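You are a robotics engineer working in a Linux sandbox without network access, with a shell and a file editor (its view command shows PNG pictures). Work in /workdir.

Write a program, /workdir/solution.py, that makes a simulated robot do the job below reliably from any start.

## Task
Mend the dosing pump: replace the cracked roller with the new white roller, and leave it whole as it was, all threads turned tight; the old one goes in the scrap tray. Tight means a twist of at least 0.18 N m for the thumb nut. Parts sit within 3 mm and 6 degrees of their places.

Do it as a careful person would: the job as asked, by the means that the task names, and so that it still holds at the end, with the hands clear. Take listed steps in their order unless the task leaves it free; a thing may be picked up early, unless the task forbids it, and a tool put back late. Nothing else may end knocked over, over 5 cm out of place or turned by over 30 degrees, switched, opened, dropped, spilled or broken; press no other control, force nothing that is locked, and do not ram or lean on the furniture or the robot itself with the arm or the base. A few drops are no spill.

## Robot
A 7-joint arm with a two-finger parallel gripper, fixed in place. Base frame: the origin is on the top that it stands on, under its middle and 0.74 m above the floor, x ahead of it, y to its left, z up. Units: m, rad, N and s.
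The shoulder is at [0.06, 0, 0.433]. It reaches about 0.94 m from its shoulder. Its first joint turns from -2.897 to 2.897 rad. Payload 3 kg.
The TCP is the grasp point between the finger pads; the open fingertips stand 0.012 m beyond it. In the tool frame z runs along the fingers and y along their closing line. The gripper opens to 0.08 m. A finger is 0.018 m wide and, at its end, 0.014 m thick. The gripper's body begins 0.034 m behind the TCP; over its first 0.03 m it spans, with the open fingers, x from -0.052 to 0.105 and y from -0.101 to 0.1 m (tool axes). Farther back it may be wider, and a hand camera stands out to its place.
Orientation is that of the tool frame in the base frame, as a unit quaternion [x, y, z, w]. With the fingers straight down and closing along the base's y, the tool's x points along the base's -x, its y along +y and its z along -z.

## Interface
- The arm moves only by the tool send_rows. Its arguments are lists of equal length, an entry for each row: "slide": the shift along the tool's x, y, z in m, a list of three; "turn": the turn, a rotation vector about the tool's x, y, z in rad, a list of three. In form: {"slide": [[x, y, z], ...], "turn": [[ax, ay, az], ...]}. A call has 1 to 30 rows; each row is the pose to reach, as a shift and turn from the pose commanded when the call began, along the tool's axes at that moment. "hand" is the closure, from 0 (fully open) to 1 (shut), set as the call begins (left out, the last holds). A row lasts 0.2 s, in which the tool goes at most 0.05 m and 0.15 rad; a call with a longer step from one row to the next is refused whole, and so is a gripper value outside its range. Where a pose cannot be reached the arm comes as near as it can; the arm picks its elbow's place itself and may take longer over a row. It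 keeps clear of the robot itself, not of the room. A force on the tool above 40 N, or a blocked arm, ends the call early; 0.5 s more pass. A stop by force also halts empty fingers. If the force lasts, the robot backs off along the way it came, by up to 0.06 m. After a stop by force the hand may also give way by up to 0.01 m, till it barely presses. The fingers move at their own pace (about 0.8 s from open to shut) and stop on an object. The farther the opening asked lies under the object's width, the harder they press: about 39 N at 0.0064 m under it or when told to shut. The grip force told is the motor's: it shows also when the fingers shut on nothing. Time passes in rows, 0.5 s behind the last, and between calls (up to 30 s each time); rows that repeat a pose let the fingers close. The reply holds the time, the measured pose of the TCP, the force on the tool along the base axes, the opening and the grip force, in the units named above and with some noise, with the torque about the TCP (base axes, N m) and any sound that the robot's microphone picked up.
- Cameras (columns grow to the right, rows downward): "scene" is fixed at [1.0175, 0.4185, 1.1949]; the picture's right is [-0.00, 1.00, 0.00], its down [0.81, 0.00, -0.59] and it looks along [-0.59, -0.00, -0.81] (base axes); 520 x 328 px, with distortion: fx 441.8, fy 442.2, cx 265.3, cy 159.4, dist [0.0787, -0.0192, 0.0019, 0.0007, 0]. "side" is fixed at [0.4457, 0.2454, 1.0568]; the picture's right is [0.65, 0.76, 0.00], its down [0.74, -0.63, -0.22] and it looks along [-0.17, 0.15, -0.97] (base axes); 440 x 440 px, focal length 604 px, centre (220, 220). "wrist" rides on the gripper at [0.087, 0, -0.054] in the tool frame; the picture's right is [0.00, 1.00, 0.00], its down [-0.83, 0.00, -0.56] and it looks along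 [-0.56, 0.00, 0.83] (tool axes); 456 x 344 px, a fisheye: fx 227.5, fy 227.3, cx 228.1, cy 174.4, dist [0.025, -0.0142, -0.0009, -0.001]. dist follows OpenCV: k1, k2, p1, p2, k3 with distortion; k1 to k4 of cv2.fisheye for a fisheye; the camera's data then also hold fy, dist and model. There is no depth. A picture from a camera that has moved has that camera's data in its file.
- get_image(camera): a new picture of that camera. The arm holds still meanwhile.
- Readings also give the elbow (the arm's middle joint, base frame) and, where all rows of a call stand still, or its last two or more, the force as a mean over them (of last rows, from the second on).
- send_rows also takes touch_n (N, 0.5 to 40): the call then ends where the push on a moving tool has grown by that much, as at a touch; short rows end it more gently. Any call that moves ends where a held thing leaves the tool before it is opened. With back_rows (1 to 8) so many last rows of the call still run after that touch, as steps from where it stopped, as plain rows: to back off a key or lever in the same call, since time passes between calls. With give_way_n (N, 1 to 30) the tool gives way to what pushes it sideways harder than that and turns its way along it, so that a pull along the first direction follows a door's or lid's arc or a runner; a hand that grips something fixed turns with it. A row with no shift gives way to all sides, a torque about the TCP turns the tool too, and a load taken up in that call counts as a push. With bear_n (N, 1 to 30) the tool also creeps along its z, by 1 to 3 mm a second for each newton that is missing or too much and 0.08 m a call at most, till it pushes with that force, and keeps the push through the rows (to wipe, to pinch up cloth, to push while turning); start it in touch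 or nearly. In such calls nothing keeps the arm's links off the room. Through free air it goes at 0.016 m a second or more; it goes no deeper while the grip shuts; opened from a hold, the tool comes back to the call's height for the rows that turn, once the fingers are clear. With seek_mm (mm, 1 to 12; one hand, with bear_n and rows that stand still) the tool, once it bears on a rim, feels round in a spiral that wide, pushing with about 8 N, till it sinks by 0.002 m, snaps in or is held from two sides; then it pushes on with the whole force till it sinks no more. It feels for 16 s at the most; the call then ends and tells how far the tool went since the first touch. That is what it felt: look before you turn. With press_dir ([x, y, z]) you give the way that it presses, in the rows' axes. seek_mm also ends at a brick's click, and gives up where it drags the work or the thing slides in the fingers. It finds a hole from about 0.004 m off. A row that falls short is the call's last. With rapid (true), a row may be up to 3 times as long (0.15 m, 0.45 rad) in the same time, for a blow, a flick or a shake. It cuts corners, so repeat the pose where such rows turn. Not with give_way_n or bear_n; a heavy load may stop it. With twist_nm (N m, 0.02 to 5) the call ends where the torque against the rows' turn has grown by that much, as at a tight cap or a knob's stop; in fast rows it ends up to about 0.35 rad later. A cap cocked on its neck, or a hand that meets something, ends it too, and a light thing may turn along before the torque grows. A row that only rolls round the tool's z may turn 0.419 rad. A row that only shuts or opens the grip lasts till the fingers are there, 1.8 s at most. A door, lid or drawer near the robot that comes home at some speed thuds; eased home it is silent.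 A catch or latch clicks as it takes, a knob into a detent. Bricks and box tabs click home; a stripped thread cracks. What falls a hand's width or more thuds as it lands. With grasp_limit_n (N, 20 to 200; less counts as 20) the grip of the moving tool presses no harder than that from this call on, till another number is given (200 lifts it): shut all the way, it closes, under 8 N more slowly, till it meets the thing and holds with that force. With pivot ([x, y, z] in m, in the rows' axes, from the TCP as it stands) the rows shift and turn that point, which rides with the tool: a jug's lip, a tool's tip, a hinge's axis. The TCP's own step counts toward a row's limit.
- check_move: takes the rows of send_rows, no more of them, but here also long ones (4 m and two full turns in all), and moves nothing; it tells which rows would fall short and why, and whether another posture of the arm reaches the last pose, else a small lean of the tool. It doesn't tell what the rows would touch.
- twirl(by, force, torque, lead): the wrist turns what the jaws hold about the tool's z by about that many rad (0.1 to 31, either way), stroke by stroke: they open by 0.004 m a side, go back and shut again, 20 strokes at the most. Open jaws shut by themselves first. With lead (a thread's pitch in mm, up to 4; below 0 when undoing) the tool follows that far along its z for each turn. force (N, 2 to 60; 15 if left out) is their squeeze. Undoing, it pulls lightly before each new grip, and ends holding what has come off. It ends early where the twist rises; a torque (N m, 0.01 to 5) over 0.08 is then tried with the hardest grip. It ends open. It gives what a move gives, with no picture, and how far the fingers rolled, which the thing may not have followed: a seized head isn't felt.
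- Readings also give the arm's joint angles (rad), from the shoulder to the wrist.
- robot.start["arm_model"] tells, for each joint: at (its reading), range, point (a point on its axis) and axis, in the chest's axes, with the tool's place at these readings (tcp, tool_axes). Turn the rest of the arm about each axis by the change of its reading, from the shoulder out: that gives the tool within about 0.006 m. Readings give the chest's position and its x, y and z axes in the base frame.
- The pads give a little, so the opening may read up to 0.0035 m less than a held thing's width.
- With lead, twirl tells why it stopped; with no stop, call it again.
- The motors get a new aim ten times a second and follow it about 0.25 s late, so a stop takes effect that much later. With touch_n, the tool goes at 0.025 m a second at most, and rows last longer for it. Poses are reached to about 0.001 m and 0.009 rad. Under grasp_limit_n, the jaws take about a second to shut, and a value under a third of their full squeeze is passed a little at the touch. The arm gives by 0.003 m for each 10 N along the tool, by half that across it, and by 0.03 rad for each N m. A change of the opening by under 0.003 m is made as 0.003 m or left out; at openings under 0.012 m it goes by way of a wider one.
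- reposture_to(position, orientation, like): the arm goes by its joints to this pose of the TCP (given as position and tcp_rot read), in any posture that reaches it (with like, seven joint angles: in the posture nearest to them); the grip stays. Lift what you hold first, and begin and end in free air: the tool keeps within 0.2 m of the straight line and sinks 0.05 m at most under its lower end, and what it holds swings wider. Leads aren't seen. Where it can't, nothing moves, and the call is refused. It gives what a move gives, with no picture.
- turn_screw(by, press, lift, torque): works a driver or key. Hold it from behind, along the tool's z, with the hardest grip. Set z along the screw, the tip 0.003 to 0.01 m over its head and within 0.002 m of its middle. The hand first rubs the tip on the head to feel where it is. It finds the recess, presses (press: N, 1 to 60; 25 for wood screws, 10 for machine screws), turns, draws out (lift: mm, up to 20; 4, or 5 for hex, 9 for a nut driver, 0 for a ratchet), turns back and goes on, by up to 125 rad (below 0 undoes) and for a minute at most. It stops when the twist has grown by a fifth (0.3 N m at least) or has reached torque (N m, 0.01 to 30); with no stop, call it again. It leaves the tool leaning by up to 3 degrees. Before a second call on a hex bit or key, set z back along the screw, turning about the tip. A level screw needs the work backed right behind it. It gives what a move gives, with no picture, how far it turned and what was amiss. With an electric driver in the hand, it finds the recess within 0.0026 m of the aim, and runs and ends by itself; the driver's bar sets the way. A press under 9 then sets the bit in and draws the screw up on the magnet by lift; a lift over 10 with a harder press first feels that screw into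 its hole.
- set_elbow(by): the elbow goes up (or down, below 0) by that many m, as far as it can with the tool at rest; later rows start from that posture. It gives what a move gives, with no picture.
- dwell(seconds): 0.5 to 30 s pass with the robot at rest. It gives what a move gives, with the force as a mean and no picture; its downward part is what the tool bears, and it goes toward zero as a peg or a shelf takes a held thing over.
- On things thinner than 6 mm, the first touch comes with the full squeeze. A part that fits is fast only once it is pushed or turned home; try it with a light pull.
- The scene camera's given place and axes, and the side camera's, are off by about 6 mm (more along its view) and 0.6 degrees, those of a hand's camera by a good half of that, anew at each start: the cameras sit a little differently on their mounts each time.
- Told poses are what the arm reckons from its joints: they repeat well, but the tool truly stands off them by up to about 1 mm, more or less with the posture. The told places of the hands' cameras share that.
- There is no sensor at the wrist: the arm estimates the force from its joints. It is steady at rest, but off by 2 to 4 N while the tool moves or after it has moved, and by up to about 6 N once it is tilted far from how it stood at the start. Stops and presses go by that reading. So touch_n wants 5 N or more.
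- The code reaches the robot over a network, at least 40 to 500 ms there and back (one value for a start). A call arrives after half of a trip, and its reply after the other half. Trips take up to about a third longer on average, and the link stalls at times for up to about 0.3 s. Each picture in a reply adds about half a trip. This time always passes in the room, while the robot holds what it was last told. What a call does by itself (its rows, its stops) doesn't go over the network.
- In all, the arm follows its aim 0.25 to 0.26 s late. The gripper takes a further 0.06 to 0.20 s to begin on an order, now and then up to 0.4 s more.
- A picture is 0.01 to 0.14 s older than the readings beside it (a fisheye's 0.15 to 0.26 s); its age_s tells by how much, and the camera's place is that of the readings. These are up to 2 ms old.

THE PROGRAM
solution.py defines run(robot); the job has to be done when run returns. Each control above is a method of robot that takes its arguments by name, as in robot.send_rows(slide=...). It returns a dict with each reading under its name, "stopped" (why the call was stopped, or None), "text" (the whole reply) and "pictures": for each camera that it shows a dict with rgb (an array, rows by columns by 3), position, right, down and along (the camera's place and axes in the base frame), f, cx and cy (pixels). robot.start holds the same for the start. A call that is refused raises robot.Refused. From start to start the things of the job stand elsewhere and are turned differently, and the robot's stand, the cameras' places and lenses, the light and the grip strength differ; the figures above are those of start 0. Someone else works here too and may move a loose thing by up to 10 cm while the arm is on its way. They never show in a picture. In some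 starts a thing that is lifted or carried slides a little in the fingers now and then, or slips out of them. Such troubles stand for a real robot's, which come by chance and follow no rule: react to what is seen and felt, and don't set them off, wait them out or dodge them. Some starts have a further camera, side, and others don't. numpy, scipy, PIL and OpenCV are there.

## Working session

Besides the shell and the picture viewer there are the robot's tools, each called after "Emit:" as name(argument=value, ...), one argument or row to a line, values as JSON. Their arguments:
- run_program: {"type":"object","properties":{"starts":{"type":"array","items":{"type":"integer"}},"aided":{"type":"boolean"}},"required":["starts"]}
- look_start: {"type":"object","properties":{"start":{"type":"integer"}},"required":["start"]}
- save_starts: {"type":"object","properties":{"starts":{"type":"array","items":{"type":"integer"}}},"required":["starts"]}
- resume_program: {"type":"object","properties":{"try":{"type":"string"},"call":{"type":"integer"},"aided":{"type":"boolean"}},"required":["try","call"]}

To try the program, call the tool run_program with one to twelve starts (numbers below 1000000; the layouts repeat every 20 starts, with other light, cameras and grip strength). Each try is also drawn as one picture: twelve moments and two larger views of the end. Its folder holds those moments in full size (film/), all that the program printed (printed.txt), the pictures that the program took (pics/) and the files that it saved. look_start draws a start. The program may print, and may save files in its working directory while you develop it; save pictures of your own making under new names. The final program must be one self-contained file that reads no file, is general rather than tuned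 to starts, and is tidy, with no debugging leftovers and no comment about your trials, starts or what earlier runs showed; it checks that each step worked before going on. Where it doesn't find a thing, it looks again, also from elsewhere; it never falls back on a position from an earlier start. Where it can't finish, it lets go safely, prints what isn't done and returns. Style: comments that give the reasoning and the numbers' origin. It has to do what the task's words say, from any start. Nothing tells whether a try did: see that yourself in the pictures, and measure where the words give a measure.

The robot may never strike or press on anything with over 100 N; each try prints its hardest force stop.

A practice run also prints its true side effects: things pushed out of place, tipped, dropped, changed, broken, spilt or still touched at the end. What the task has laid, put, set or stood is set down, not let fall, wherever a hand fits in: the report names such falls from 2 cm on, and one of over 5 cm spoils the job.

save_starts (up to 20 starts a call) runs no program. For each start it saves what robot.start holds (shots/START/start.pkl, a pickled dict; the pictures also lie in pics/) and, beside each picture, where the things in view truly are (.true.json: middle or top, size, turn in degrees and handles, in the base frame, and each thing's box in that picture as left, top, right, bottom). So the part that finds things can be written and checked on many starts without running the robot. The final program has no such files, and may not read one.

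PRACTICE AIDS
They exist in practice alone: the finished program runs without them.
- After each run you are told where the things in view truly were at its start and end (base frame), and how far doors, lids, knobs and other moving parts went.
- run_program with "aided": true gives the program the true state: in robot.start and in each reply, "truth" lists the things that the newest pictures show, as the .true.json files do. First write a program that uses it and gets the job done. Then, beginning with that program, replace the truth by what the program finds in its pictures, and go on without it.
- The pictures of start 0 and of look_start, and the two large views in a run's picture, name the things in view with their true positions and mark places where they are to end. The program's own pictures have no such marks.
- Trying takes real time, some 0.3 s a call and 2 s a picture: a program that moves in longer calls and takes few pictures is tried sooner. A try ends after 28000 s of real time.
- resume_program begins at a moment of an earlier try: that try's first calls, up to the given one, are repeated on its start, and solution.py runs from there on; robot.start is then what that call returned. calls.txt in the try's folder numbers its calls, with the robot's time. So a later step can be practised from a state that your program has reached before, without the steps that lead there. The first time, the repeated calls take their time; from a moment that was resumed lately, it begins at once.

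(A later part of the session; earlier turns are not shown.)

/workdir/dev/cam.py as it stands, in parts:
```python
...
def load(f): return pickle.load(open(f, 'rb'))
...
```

```bash
cd /workdir && cat dev/dims2.py && cat dev/cam.py && cat dev/mont.py && cat dev/lash.py
```

```text
import sys; sys.path.insert(0, 'dev')
from core0 import *
np.set_printoptions(precision=2, suppress=True, linewidth=160)
D = dict(bx=76, by=53, bz=49, foot=50, fr=49, rr=47, ri=40, rz=69, pr=7.5, pz=107, cu=15.5, cv=-54, chx=5.5, chy=4, cz=68.5, kr=15, kz0=111, kz1=127, er=11, nr=13, nz0=116, hr=11, eyer=7.8, eyez=90, rolr=10)
def model(D, state):
    d = type('d', (), {k: v / 1000 for k, v in D.items()})
    S = [Box(0, 0, d.bx, d.by, 0, d.bz, 'w'), Cyl(0, 0, d.fr, d.foot, .055, 'b', 'b'), Cyl(0, 0, d.rr, .055, d.rz, 'b', 't'), Cyl(0, 0, d.ri, .055, d.rz, 'b', 't')]
    for s in (-1, 1):
        S += [Cyl(s * .066, 0, d.pr, d.foot, d.pz, 'b'), Cyl(s * .066, 0, .003, d.pz, .125), Box(s * d.cu, d.cv, d.chx, d.chy, .05, d.cz, 'b')]
    for a in np.radians([90, 210, 330]):
        S += [Cyl(.024 * np.cos(a), .024 * np.sin(a), d.rolr, .06, .086, 'w', 'ts'), Cyl(.024 * np.cos(a), .024 * np.sin(a), .003, .06, .094)]
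        if state != 'open': S += [Cyl(.024 * np.cos(a), .024 * np.sin(a), d.eyer, .086, d.eyez, 'k', 'tb')]
    S += [Cyl(0, 0, .003, .06, .1)]
    if state != 'open': S += [Cyl(0, 0, d.hr, .086, .104, 'k')]
    if state in ('cover', 'shut'):
        S += [Cyl(0, 0, .0475, .069, .1105), Cyl(0, 0, d.kr, d.kz0, d.kz1, 'b')]
        for s in (-1, 1): S += [Cyl(s * .066, 0, d.er, d.pz, .111, 'b', 'tb'), Box(s * .055, 0, .008, .0105, .1065, .1115)]
    if state == 'shut':
        for s in (-1, 1): S += [Cyl(s * .066, 0, d.nr, d.nz0, .127, 'k'), Cyl(s * .066, 0, .008, .111, .117)]
    return S
files = [(f'runs/002_start0/a{i}.pkl', 'shut') for i in range(1, 8)] + [(f'runs/003_start0/n{i}.pkl', 'shut') for i in range(3)] + [('runs/004_start0/c0.pkl', 'cover')] + \
    [(f'runs/005_start0/s{i}.pkl', 'spider') for i in range(6)] + [(f'runs/005_start0/r{i}.pkl', 'open') for i in range(5)] + [(f'runs/006_start0/k{i}.pkl', 'open') for i in range(2)]
V = [(View(pickle.load(open(f, 'rb'))), s) for f, s in files]
pump0 = Pose([0.17324, 0.42073, 0], turn('z', np.pi / 4)); keys = list(D); nd = len(keys)
g = np.r_[[-0.5,-3.37,0.31,2.48,2.97,4.32], list(D.values())]; g0 = g.copy(); loc = np.zeros((len(V), 6))
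mid = Pose([0, 0, .15])
def pose(l): return (pump0 * mid).nudged(l / 1000) * mid.inv()
def res(v, s, E, g, l):
    ok, e, n, w, I, _ = E; p = pose(l)
    P = outline(model(dict(zip(keys, g[6:])), s), pump0.local(v.cam.p))[0][ok]
    return ((v.project(p(P), v.told.nudged(g[:6] / 1000)) - e[ok]) * n[ok]).sum(1)
for reach in (4, 4, 3, 3, 2, 2, 2, 2, 1.5, 1.5):
    N = len(g) + loc.size; H = np.zeros((N, N)); b = np.zeros(N); med = []; EE = []
    for i, (v, s) in enumerate(V):
        v.cam = v.told.nudged(g[:6] / 1000); E = find_edges(v, model(dict(zip(keys, g[6:])), s), pose(loc[i]), reach); EE.append(E)
        r = res(v, s, E, g, loc[i]); J = np.zeros((len(r), N))
        for k in range(len(g)): J[:, k] = (res(v, s, E, g + 0.01 * np.eye(len(g))[k], loc[i]) - r) / 0.01
        for k in range(6): J[:, len(g) + 6 * i + k] = (res(v, s, E, g, loc[i] + 0.01 * np.eye(6)[k]) - r) / 0.01
        w = E[3][E[0]] ** 2 / (1 + (r / (reach / 5)) ** 2); H += J.T @ (J * w[:, None]); b += J.T @ (w * r); med.append(np.median(np.abs(r)))
    pw = 1 / np.r_[[3] * 3, [6] * 3, [2] * nd, ([.5] * 3 + [2] * 3) * len(V)] ** 2
    dx = -np.linalg.solve(H + np.diag(pw), b + pw * np.r_[g - g0, loc.ravel()]); g += dx[:len(g)]; loc += dx[len(g):].reshape(-1, 6)
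print(g[:6], {k: round(float(v), 2) for k, v in zip(keys, g[6:])})
for f, l, m in zip(files, loc, med): print(f[0][5:], l, round(m, 2))
import numpy as np, cv2, pickle
def load(f): return pickle.load(open(f, 'rb'))
def project(c, P):
    Q = (np.atleast_2d(P) - c['position']) @ np.array([c['right'], c['down'], c['along']]).T
    K = np.array([[c['f'], 0, c['cx']], [0, c.get('fy', c['f']), c['cy']], [0, 0, 1]])
    if c.get('model') == 'fisheye':
        return cv2.fisheye.projectPoints(Q[:, None], np.zeros(3), np.zeros(3), K, np.array(c['dist']))[0][:, 0]
    return cv2.projectPoints(Q, np.zeros(3), np.zeros(3), K, np.array(c.get('dist', [0.] * 5)))[0][:, 0]
import sys, pickle, numpy as np, cv2
# usage: mont.py out scale cols [crop=x0,y0,x1,y1] files...
out, sc, cols = sys.argv[1], float(sys.argv[2]), int(sys.argv[3]); fs = sys.argv[4:]
crop = None
if fs[0].startswith('crop='): crop = [int(x) for x in fs[0][5:].split(',')]; fs = fs[1:]
ims = []
for f in fs:
    im = pickle.load(open(f, 'rb'))['rgb'][:, :, ::-1] if f.endswith('pkl') else cv2.imread(f)
    if im.shape[:2] == (344, 456): im = im[::-1, ::-1]
    if crop: im = im[crop[1]:crop[3], crop[0]:crop[2]]
    im = cv2.resize(np.ascontiguousarray(im), None, fx=sc, fy=sc, interpolation=cv2.INTER_CUBIC)
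    cv2.putText(im, '/'.join(f.replace('/pics','').split('/')[-2:])[:-4], (4, 14), 0, 0.45, (0, 255, 255), 1)
    ims.append(im)
h = max(i.shape[0] for i in ims); w = max(i.shape[1] for i in ims)
ims = [np.pad(i, ((0, h - i.shape[0]), (0, w - i.shape[1]), (0, 0))) for i in ims]
while len(ims) % cols: ims.append(np.zeros_like(ims[0]))
cv2.imwrite(out, np.vstack([np.hstack(ims[i:i + cols]) for i in range(0, len(ims), cols)]))
import glob
src=open('dev/dims2.py').read(); exec(src[:src.index('files =')])
D={'bx': 77.68, 'by': 54.72, 'bz': 47.71, 'foot': 51.24, 'fr': 49.71, 'rr': 47.94, 'ri': 40.88, 'rz': 68.23, 'pr': 7.61, 'pz': 106.68, 'cu': 15.99, 'cv': -54.13, 'chx': 5.74, 'chy': 3.96, 'cz': 68.15, 'kr': 14.67, 'kz0': 112.23, 'kz1': 126.93, 'er': 10.08, 'nr': 13.49, 'nz0': 117.57, 'hr': 10.74, 'eyer': 7.67, 'eyez': 91.21, 'rolr': 10.12}
S=model(D,'shut'); pump0 = Pose([0.17324, 0.42073, 0], turn('z', np.pi / 4))
for R in sorted(glob.glob('runs/*'))[-2:]:
    log=pickle.load(open(R+'/log.pkl','rb'))
    for i in range(9):
        out=[]
        for k in 'ab':
            v=View(pickle.load(open(f'{R}/b{i}{k}.pkl','rb'))); p=pump0
            for reach in (12,10,8,6,4,3,2,2):
                ok,e,n,w,I,_=find_edges(v,S,p,reach); P=outline(S,p.local(v.cam.p))[0][ok]
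                x=least_squares(lambda x:((v.project(p.nudged(np.r_[x[:3],0,0,x[3]]/1000)(P))-e[ok])*n[ok]).sum(1)*w[ok],np.zeros(4),loss='cauchy',f_scale=reach/5).x
                p=p.nudged(np.r_[x[:3],0,0,x[3]]/1000)
            out+=[pump0.local(p.p)*1000]
        print(i,*out,v.tool.local(v.told.p)*1000,np.sign(np.round(np.subtract(log[i][1],log[i][0]),3)).astype(int),np.array(log[i][1][:3]))
```

```bash
cd /workdir && python dev/mont.py v/m.png 1 4 runs/010_start115/v{0,1,2,3,4,5,6}.pkl runs/010_start104/v{0,1,2,3,4}.pkl && ls runs/010_start115 runs/010_start115/pics; python - <<'E'
import pickle
for s in (102,104,107,108,109,110,111,113,115,119):
    d=pickle.load(open(f'runs/010_start{s}/start.pkl','rb'))
    print(s, list(d['pictures']), [p['rgb'].shape for p in d['pictures'].values()])
for s in range(20):
    d=pickle.load(open(f'shots/{s}/start.pkl','rb'))
    print(s, list(d['pictures']), [p['rgb'].shape for p in d['pictures'].values()], d['pictures']['scene']['position'], d['pictures']['scene']['along'])
print(d.keys()); print(d['arm_model']); print(d['pictures']['scene'].keys())
E
```

```text
runs/010_start115:
calls.txt
film
film.png
pics
printed.txt
solution.py
start.pkl
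v0.pkl
v1.pkl
v2.pkl
v3.pkl
v4.pkl
v5.pkl
v6.pkl

runs/010_start115/pics:
000_scene.json
000_scene.png
000_side.json
000_side.png
000_wrist.json
000_wrist.png
002_wrist.json
002_wrist.png
005_wrist.json
005_wrist.png
007_wrist.json
007_wrist.png
010_wrist.json
010_wrist.png
012_wrist.json
012_wrist.png
015_wrist.json
015_wrist.png
017_wrist.json
017_wrist.png
102 ['scene', 'wrist', 'side'] [(328, 520, 3), (344, 456, 3), (440, 440, 3)]
104 ['scene', 'wrist', 'side'] [(328, 520, 3), (344, 456, 3), (440, 440, 3)]
107 ['scene', 'wrist', 'side'] [(328, 520, 3), (344, 456, 3), (440, 440, 3)]
108 ['scene', 'wrist', 'side'] [(328, 520, 3), (344, 456, 3), (440, 440, 3)]
109 ['scene', 'wrist', 'side'] [(328, 520, 3), (344, 456, 3), (440, 440, 3)]
110 ['scene', 'wrist', 'side'] [(328, 520, 3), (344, 456, 3), (440, 440, 3)]
111 ['scene', 'wrist', 'side'] [(328, 520, 3), (344, 456, 3), (440, 440, 3)]
113 ['scene', 'wrist', 'side'] [(328, 520, 3), (344, 456, 3), (440, 440, 3)]
115 ['scene', 'wrist', 'side'] [(328, 520, 3), (344, 456, 3), (440, 440, 3)]
119 ['scene', 'wrist', 'side'] [(328, 520, 3), (344, 456, 3), (440, 440, 3)]
0 ['scene', 'wrist', 'side'] [(328, 520, 3), (344, 456, 3), (440, 440, 3)] [1.0175 0.4185 1.1949] [-0.5927 -0.0016 -0.8054]
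1 ['scene', 'wrist', 'side'] [(328, 520, 3), (344, 456, 3), (440, 440, 3)] [0.8726 0.5228 0.8252] [-0.6983 -0.0482 -0.7142]
2 ['scene', 'wrist', 'side'] [(328, 520, 3), (344, 456, 3), (440, 440, 3)] [0.9059 0.526  0.7279] [-0.7038 -0.2635 -0.6597]
3 ['scene', 'wrist', 'side'] [(328, 520, 3), (344, 456, 3), (440, 440, 3)] [0.779  0.6463 0.8334] [-0.6235 -0.1047 -0.7748]
4 ['scene', 'wrist', 'side'] [(328, 520, 3), (344, 456, 3), (440, 440, 3)] [0.9206 0.5346 0.7901] [-0.7211 -0.0989 -0.6857]
5 ['scene', 'wrist', 'side'] [(328, 520, 3), (344, 456, 3), (440, 440, 3)] [0.6933 0.5291 0.8383] [-0.5874 -0.1504 -0.7952]
6 ['scene', 'wrist', 'side'] [(328, 520, 3), (344, 456, 3), (440, 440, 3)] [0.8403 0.8271 0.6327] [-0.6541 -0.5032 -0.5648]
7 ['scene', 'wrist', 'side'] [(328, 520, 3), (344, 456, 3), (440, 440, 3)] [0.2848 0.0077 0.8764] [ 0.1147  0.5977 -0.7935]
8 ['scene', 'wrist', 'side'] [(328, 520, 3), (344, 456, 3), (440, 440, 3)] [0.9203 0.3339 0.8301] [-0.6559  0.1455 -0.7407]
9 ['scene', 'wrist', 'side'] [(328, 520, 3), (344, 456, 3), (440, 440, 3)] [1.0195 0.4273 0.6984] [-0.7955  0.011  -0.6059]
10 ['scene', 'wrist', 'side'] [(328, 520, 3), (344, 456, 3), (440, 440, 3)] [ 0.0546 -0.3547  0.736 ] [ 0.6372  0.3861 -0.667 ]
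11 ['scene', 'wrist', 'side'] [(328, 520, 3), (344, 456, 3), (440, 440, 3)] [-0.2542 -0.3131  1.0167] [ 0.7288 -0.0262 -0.6843]
12 ['scene', 'wrist', 'side'] [(328, 520, 3), (344, 456, 3), (440, 440, 3)] [0.7408 0.7512 0.773 ] [-0.4583 -0.5114 -0.7269]
13 ['scene', 'wrist', 'side'] [(328, 520, 3), (344, 456, 3), (440, 440, 3)] [0.7588 0.4529 0.9145] [-0.6032  0.0476 -0.7961]
14 ['scene', 'wrist', 'side'] [(328, 520, 3), (344, 456, 3), (440, 440, 3)] [ 0.1366 -0.1412  0.6939] [ 0.2724  0.7389 -0.6163]
15 ['scene', 'wrist', 'side'] [(328, 520, 3), (344, 456, 3), (440, 440, 3)] [ 1.072  -0.0515  0.7648] [-0.7023  0.2631 -0.6615]
16 ['scene', 'wrist', 'side'] [(328, 520, 3), (344, 456, 3), (440, 440, 3)] [0.9186 0.6007 0.7098] [-0.7621 -0.1863 -0.6201]
17 ['scene', 'wrist', 'side'] [(328, 520, 3), (344, 456, 3), (440, 440, 3)] [ 1.0074 -0.0344  0.8157] [-0.6161  0.1935 -0.7635]
18 ['scene', 'wrist', 'side'] [(328, 520, 3), (344, 456, 3), (440, 440, 3)] [0.8344 0.4603 0.7728] [-0.7157 -0.028  -0.6979]
19 ['scene', 'wrist', 'side'] [(328, 520, 3), (344, 456, 3), (440, 440, 3)] [-0.0487 -0.1404  0.8576] [ 0.5238 -0.1543 -0.8378]
dict_keys(['stopped', 'text', 't', 'position', 'tcp_rot', 'ft_force', 'torque', 'grip_width', 'grasp_force', 'joint angles', 'elbow', 'chest position', 'chest axes', 'pictures', 'arm_model'])
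{'at': [-0.94405, -0.3351, 0.00122, 2.58064, 0.00175, 0.89431, -0.9423], 'range': [[-2.86234, 2.86234], [-1.72788, 1.72788], [-2.86234, 2.86234], [0.10472, 3.03687], [-2.86234, 2.86234], [-0.57596, 3.12414], [-3.64774, 2.07694]], 'point': [[0.06, 0.0, 0.0], [0.06, 0.0, 0.0], [-0.001, 0.0842, 0.2985], [0.0448, 0.0211, 0.3256], [0.2512, -0.2633, 0.1502], [0.2512, -0.2633, 0.1502], [0.303, -0.3347, 0.0433]], 'axis': [[0.0, 0.0, 1.0], [0.8099, 0.5866, 0.0], [-0.1929, 0.2664, 0.9444], [0.8092, 0.5875, -0.0004], [0.4586, -0.6321, -0.6246], [0.8099, 0.5866, 0.001], [0.0019, -0.001, -1.0]], 'slides': [False, False, False, False, False, False, False], 'tcp': [0.3032, -0.3347, -0.0567], 'tool_axes': [[-1.0, 0.0017, -0.0019], [0.0017, 1.0, -0.001], [0.0019, -0.001, -1.0]]}
dict_keys(['position', 'right', 'down', 'along', 'f', 'cx', 'cy', 'fy', 'dist', 'model', 'age_s', 'rgb'])
```

View /workdir/v/m.png

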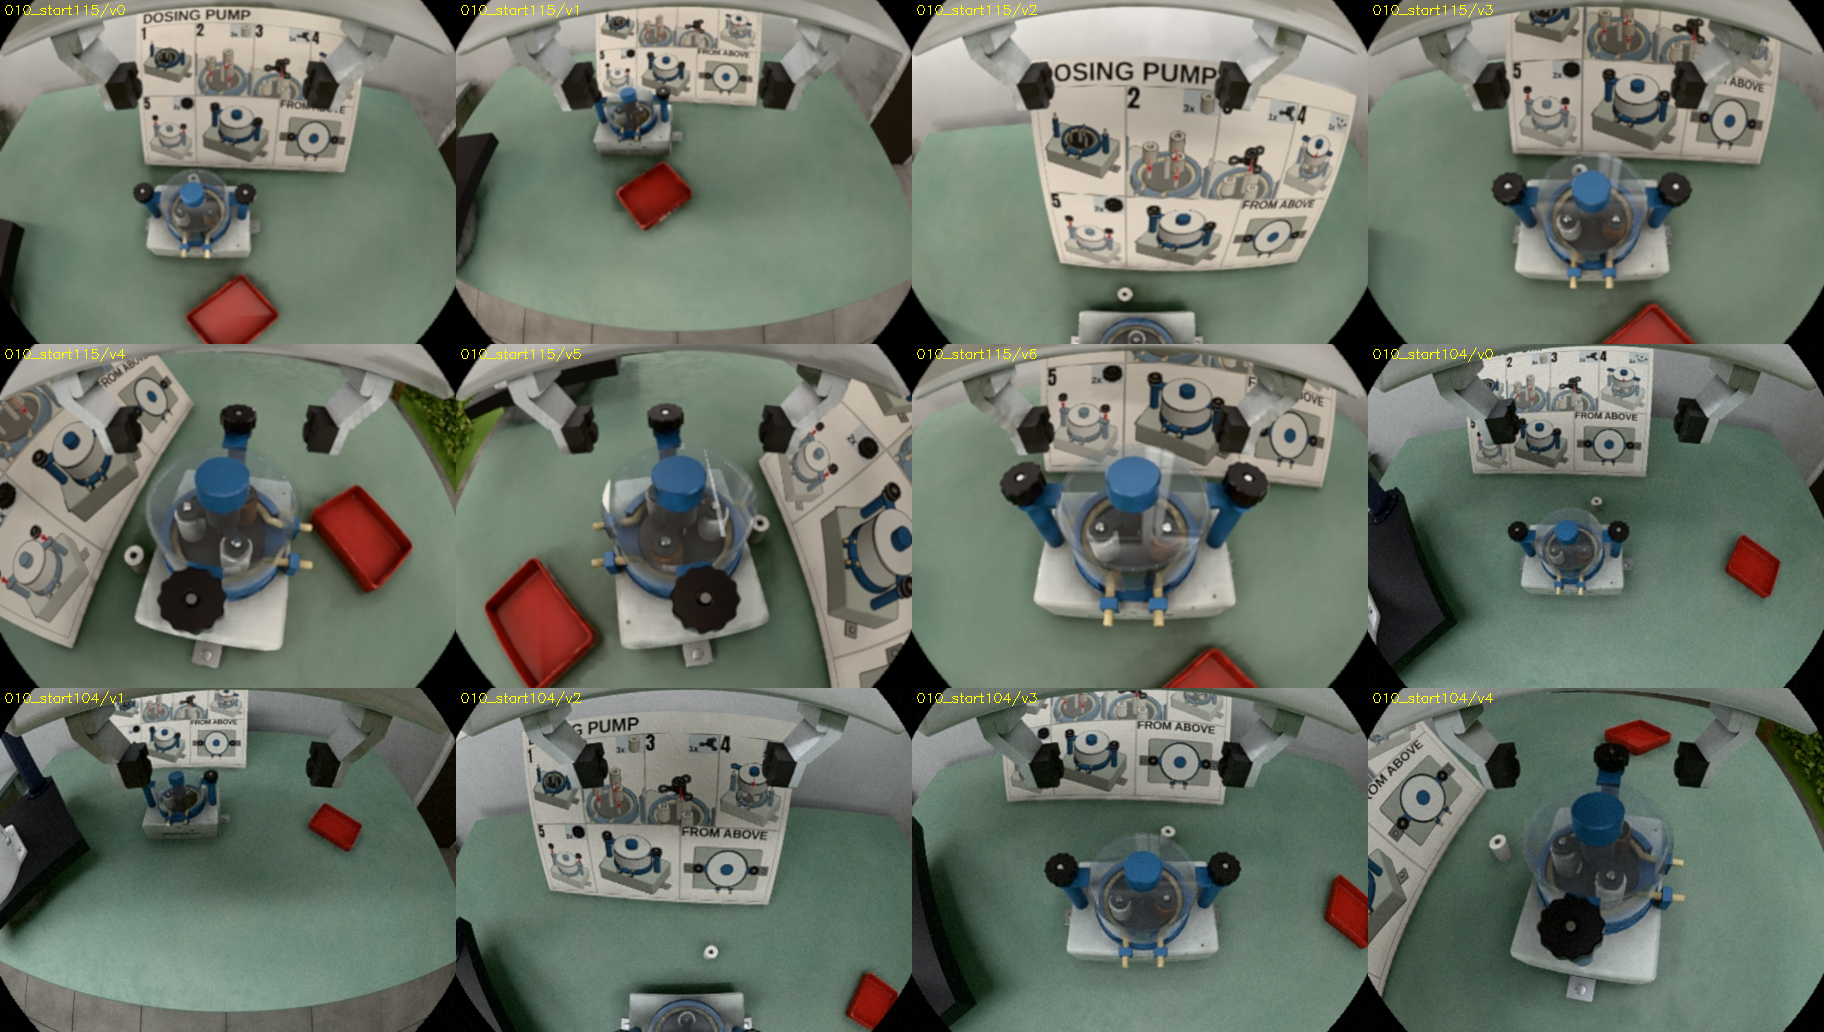

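```bash
cd /workdir && python dev/mont.py v/m.png 0.75 5 $(for s in $(seq 0 19); do ls shots/$s/pics/*scene.png; done); python dev/mont.py v/m2.png 0.7 6 $(for s in $(seq 0 19); do ls shots/$s/pics/*wrist.png; done); cat shots/15/pics/*scene.true.json | head -c 2500
```

```text
{"time_s": 0.0, "things": [{"name": "white roller", "centre": [0.47, 0.299, 0.073], "size": [0.02, 0.02, 0.026], "yaw": 0.0, "tilt": 0, "foot_top_z": [0.06, 0.086], "box": [313, 190, 324, 200]}, {"name": "white roller", "centre": [0.449, 0.263, 0.073], "size": [0.02, 0.02, 0.026], "yaw": 0.0, "tilt": 0, "foot_top_z": [0.06, 0.086], "box": [295, 187, 304, 200]}, {"name": "white roller", "centre": [0.452, 0.359, 0.013], "size": [0.02, 0.02, 0.026], "yaw": -8.0, "tilt": 0, "foot_top_z": [0.0, 0.026], "box": [332, 194, 341, 207]}, {"name": "roller spider", "centre": [0.47, 0.281, 0.095], "size": [0.057, 0.052, 0.018], "yaw": 0.0, "tilt": 0, "foot_top_z": [0.086, 0.104], "box": [296, 184, 323, 203]}, {"name": "pump cover", "centre": [0.47, 0.275, 0.098], "size": [0.154, 0.094, 0.058], "yaw": 0.0, "tilt": 0, "foot_top_z": [0.069, 0.127], "box": [287, 166, 332, 215]}, {"name": "thumb nut", "centre": [0.404, 0.275, 0.119], "size": [0.027, 0.027, 0.016], "yaw": 0.0, "tilt": 0, "foot_top_z": [0.111, 0.127], "box": [291, 156, 303, 168]}, {"name": "thumb nut", "centre": [0.536, 0.275, 0.119], "size": [0.027, 0.027, 0.016], "yaw": 0.0, "tilt": 0, "foot_top_z": [0.111, 0.127], "box": [317, 196, 331, 209]}, {"name": "cracked roller", "centre": [0.491, 0.263, 0.073], "size": [0.02, 0.02, 0.026], "yaw": 0.0, "tilt": 0, "foot_top_z": [0.06, 0.086], "box": [302, 199, 312, 212]}, {"name": "scrap tray", "top": [0.522, 0.123, 0.004], "size": [0.098, 0.078], "yaw": 40.0}, {"name": "scrap tray", "centre": [0.522, 0.123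, 0.011], "size": [0.11, 0.09, 0.022], "yaw": 40.0, "tilt": 0, "foot_top_z": [0.0, 0.022], "box": [217, 227, 283, 283]}, {"name": "pump leaflet", "centre": [0.558, 0.492, 0.133], "size": [0.42, 0.193, 0.265], "yaw": -3.0, "tilt": 0, "foot_top_z": [0.0, 0.265], "box": [333, 67, 541, 319]}]}
```

View /workdir/v/m.png

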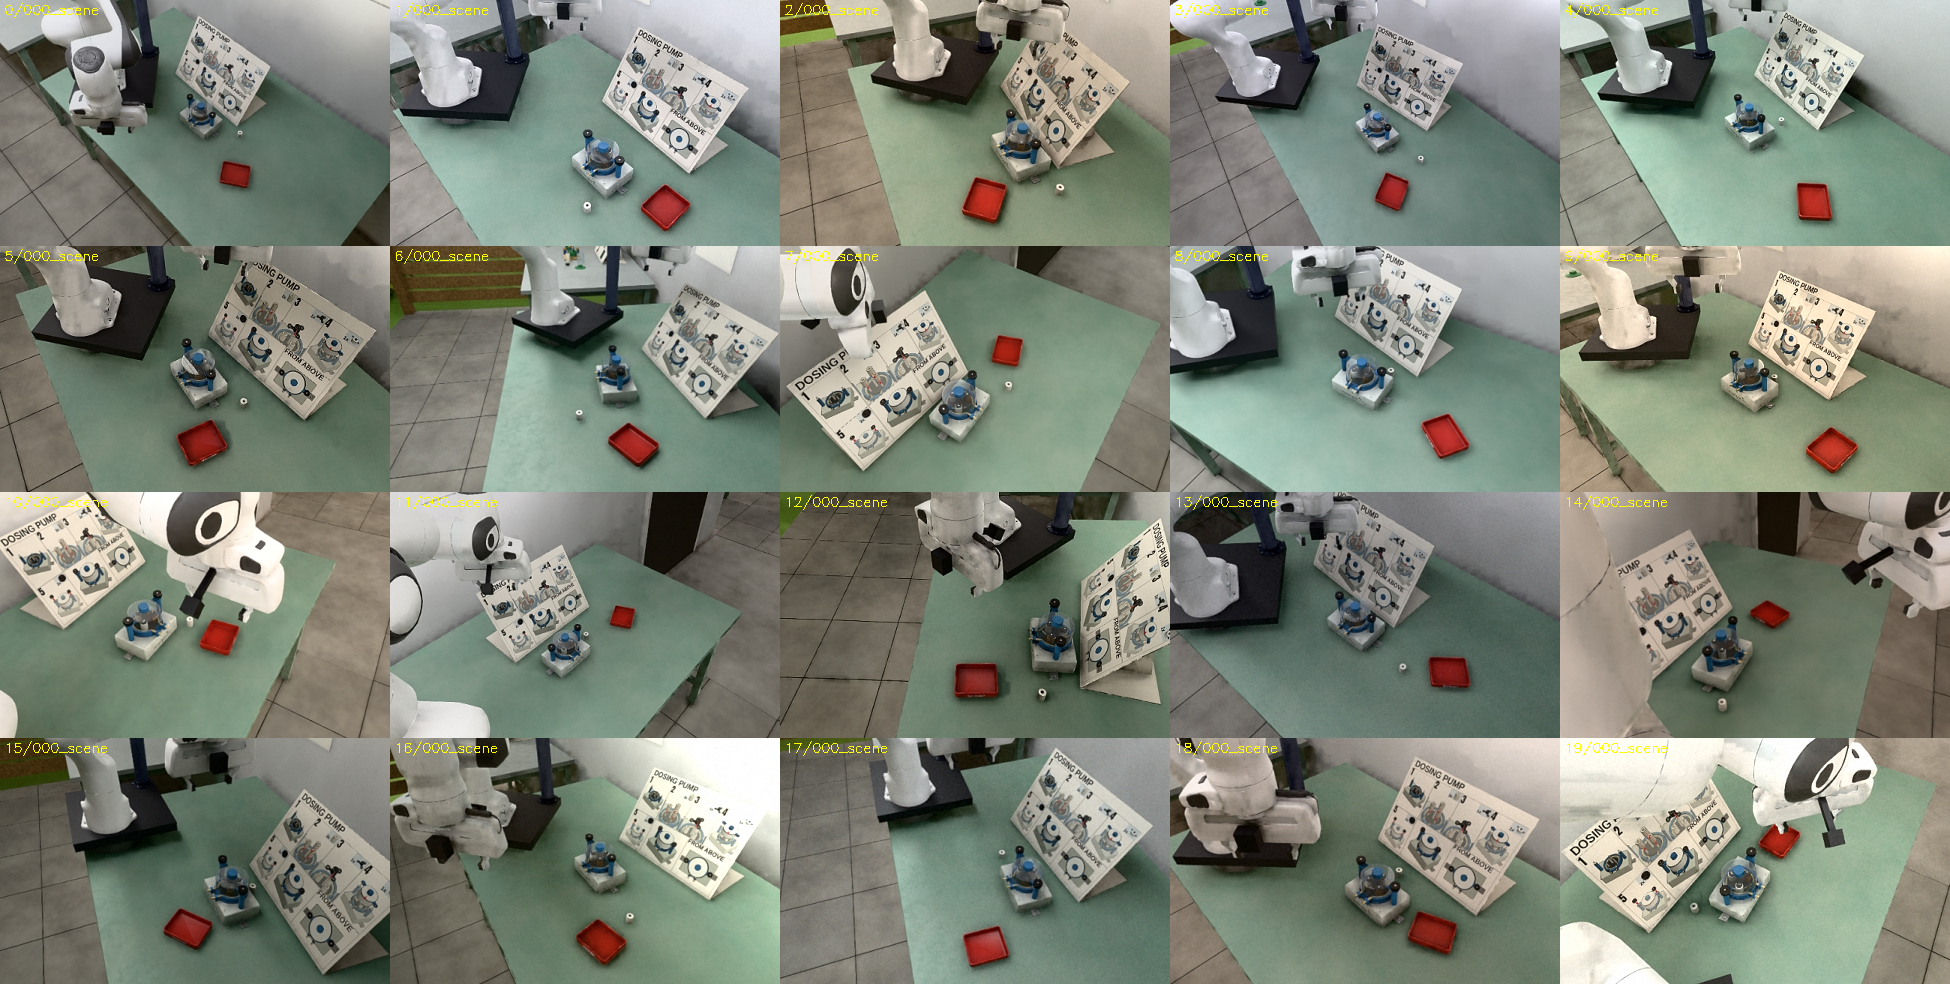

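View /workdir/v/m2.png

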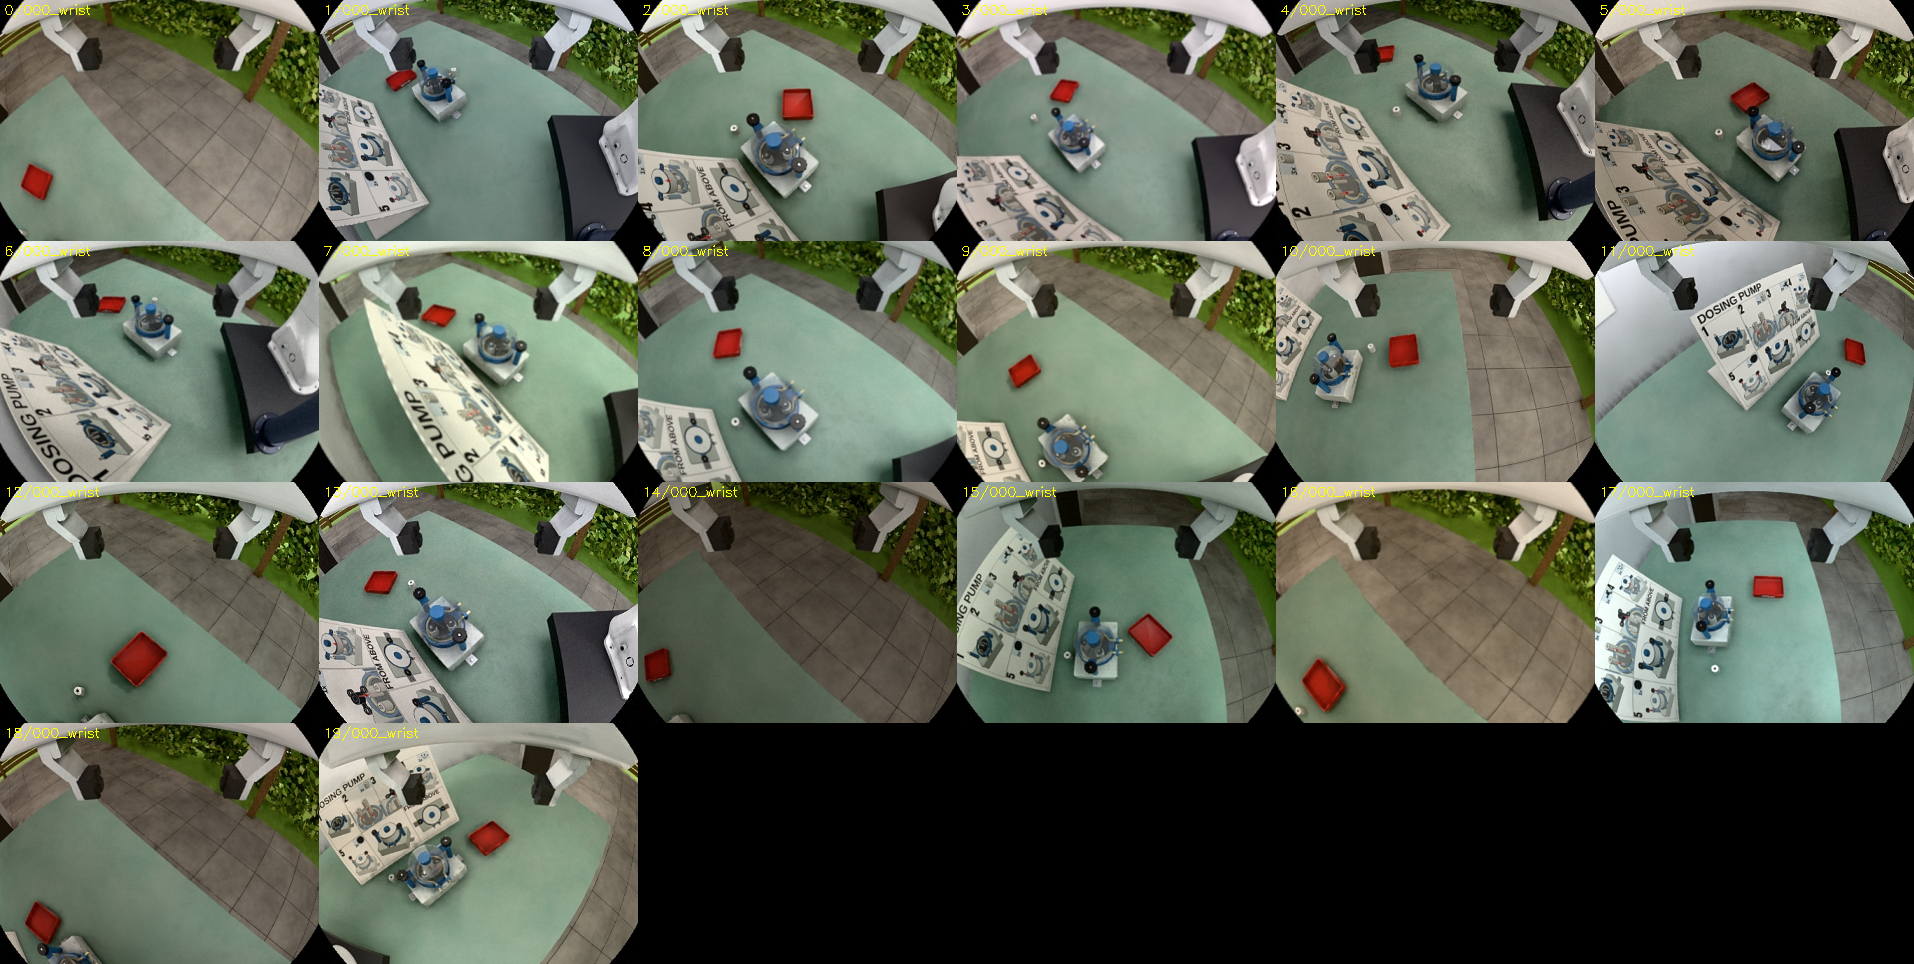

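```bash
cd /workdir && ls runs/004_start0 runs/005_start0 runs/006_start0 | tr '\n' ' '; python dev/mont.py v/m.png 1 4 runs/005_start0/{c1,c3,c4,c5,s0,s6,s8,s9,s10,r0}.pkl runs/006_start0/{k2,k4,w0,w2,w4,c7}.pkl
```

```text
runs/004_start0: c0.pkl calls.txt film film.png lift0.pkl lift1.pkl off0.pkl off1.pkl pics printed.txt set0.pkl set1.pkl solution.py  runs/005_start0: c1.pkl c2.pkl c3.pkl c4.pkl c5.pkl calls.txt ear.pkl film film.png pics printed.txt r0.pkl r1.pkl r2.pkl r3.pkl r4.pkl s0.pkl s1.pkl s10.pkl s2.pkl s3.pkl s4.pkl s5.pkl s6.pkl s7.pkl s8.pkl s9.pkl solution.py  runs/006_start0: c6.pkl c7.pkl calls.txt film film.png k0.pkl k1.pkl k2.pkl k3.pkl k4.pkl nearly0.pkl nearly1.pkl on0.pkl on1.pkl p0.pkl p1.pkl pics printed.txt solution.py tight0.pkl tight1.pkl w0.pkl w1.pkl w2.pkl w3.pkl w4.pkl w5.pkl 
```

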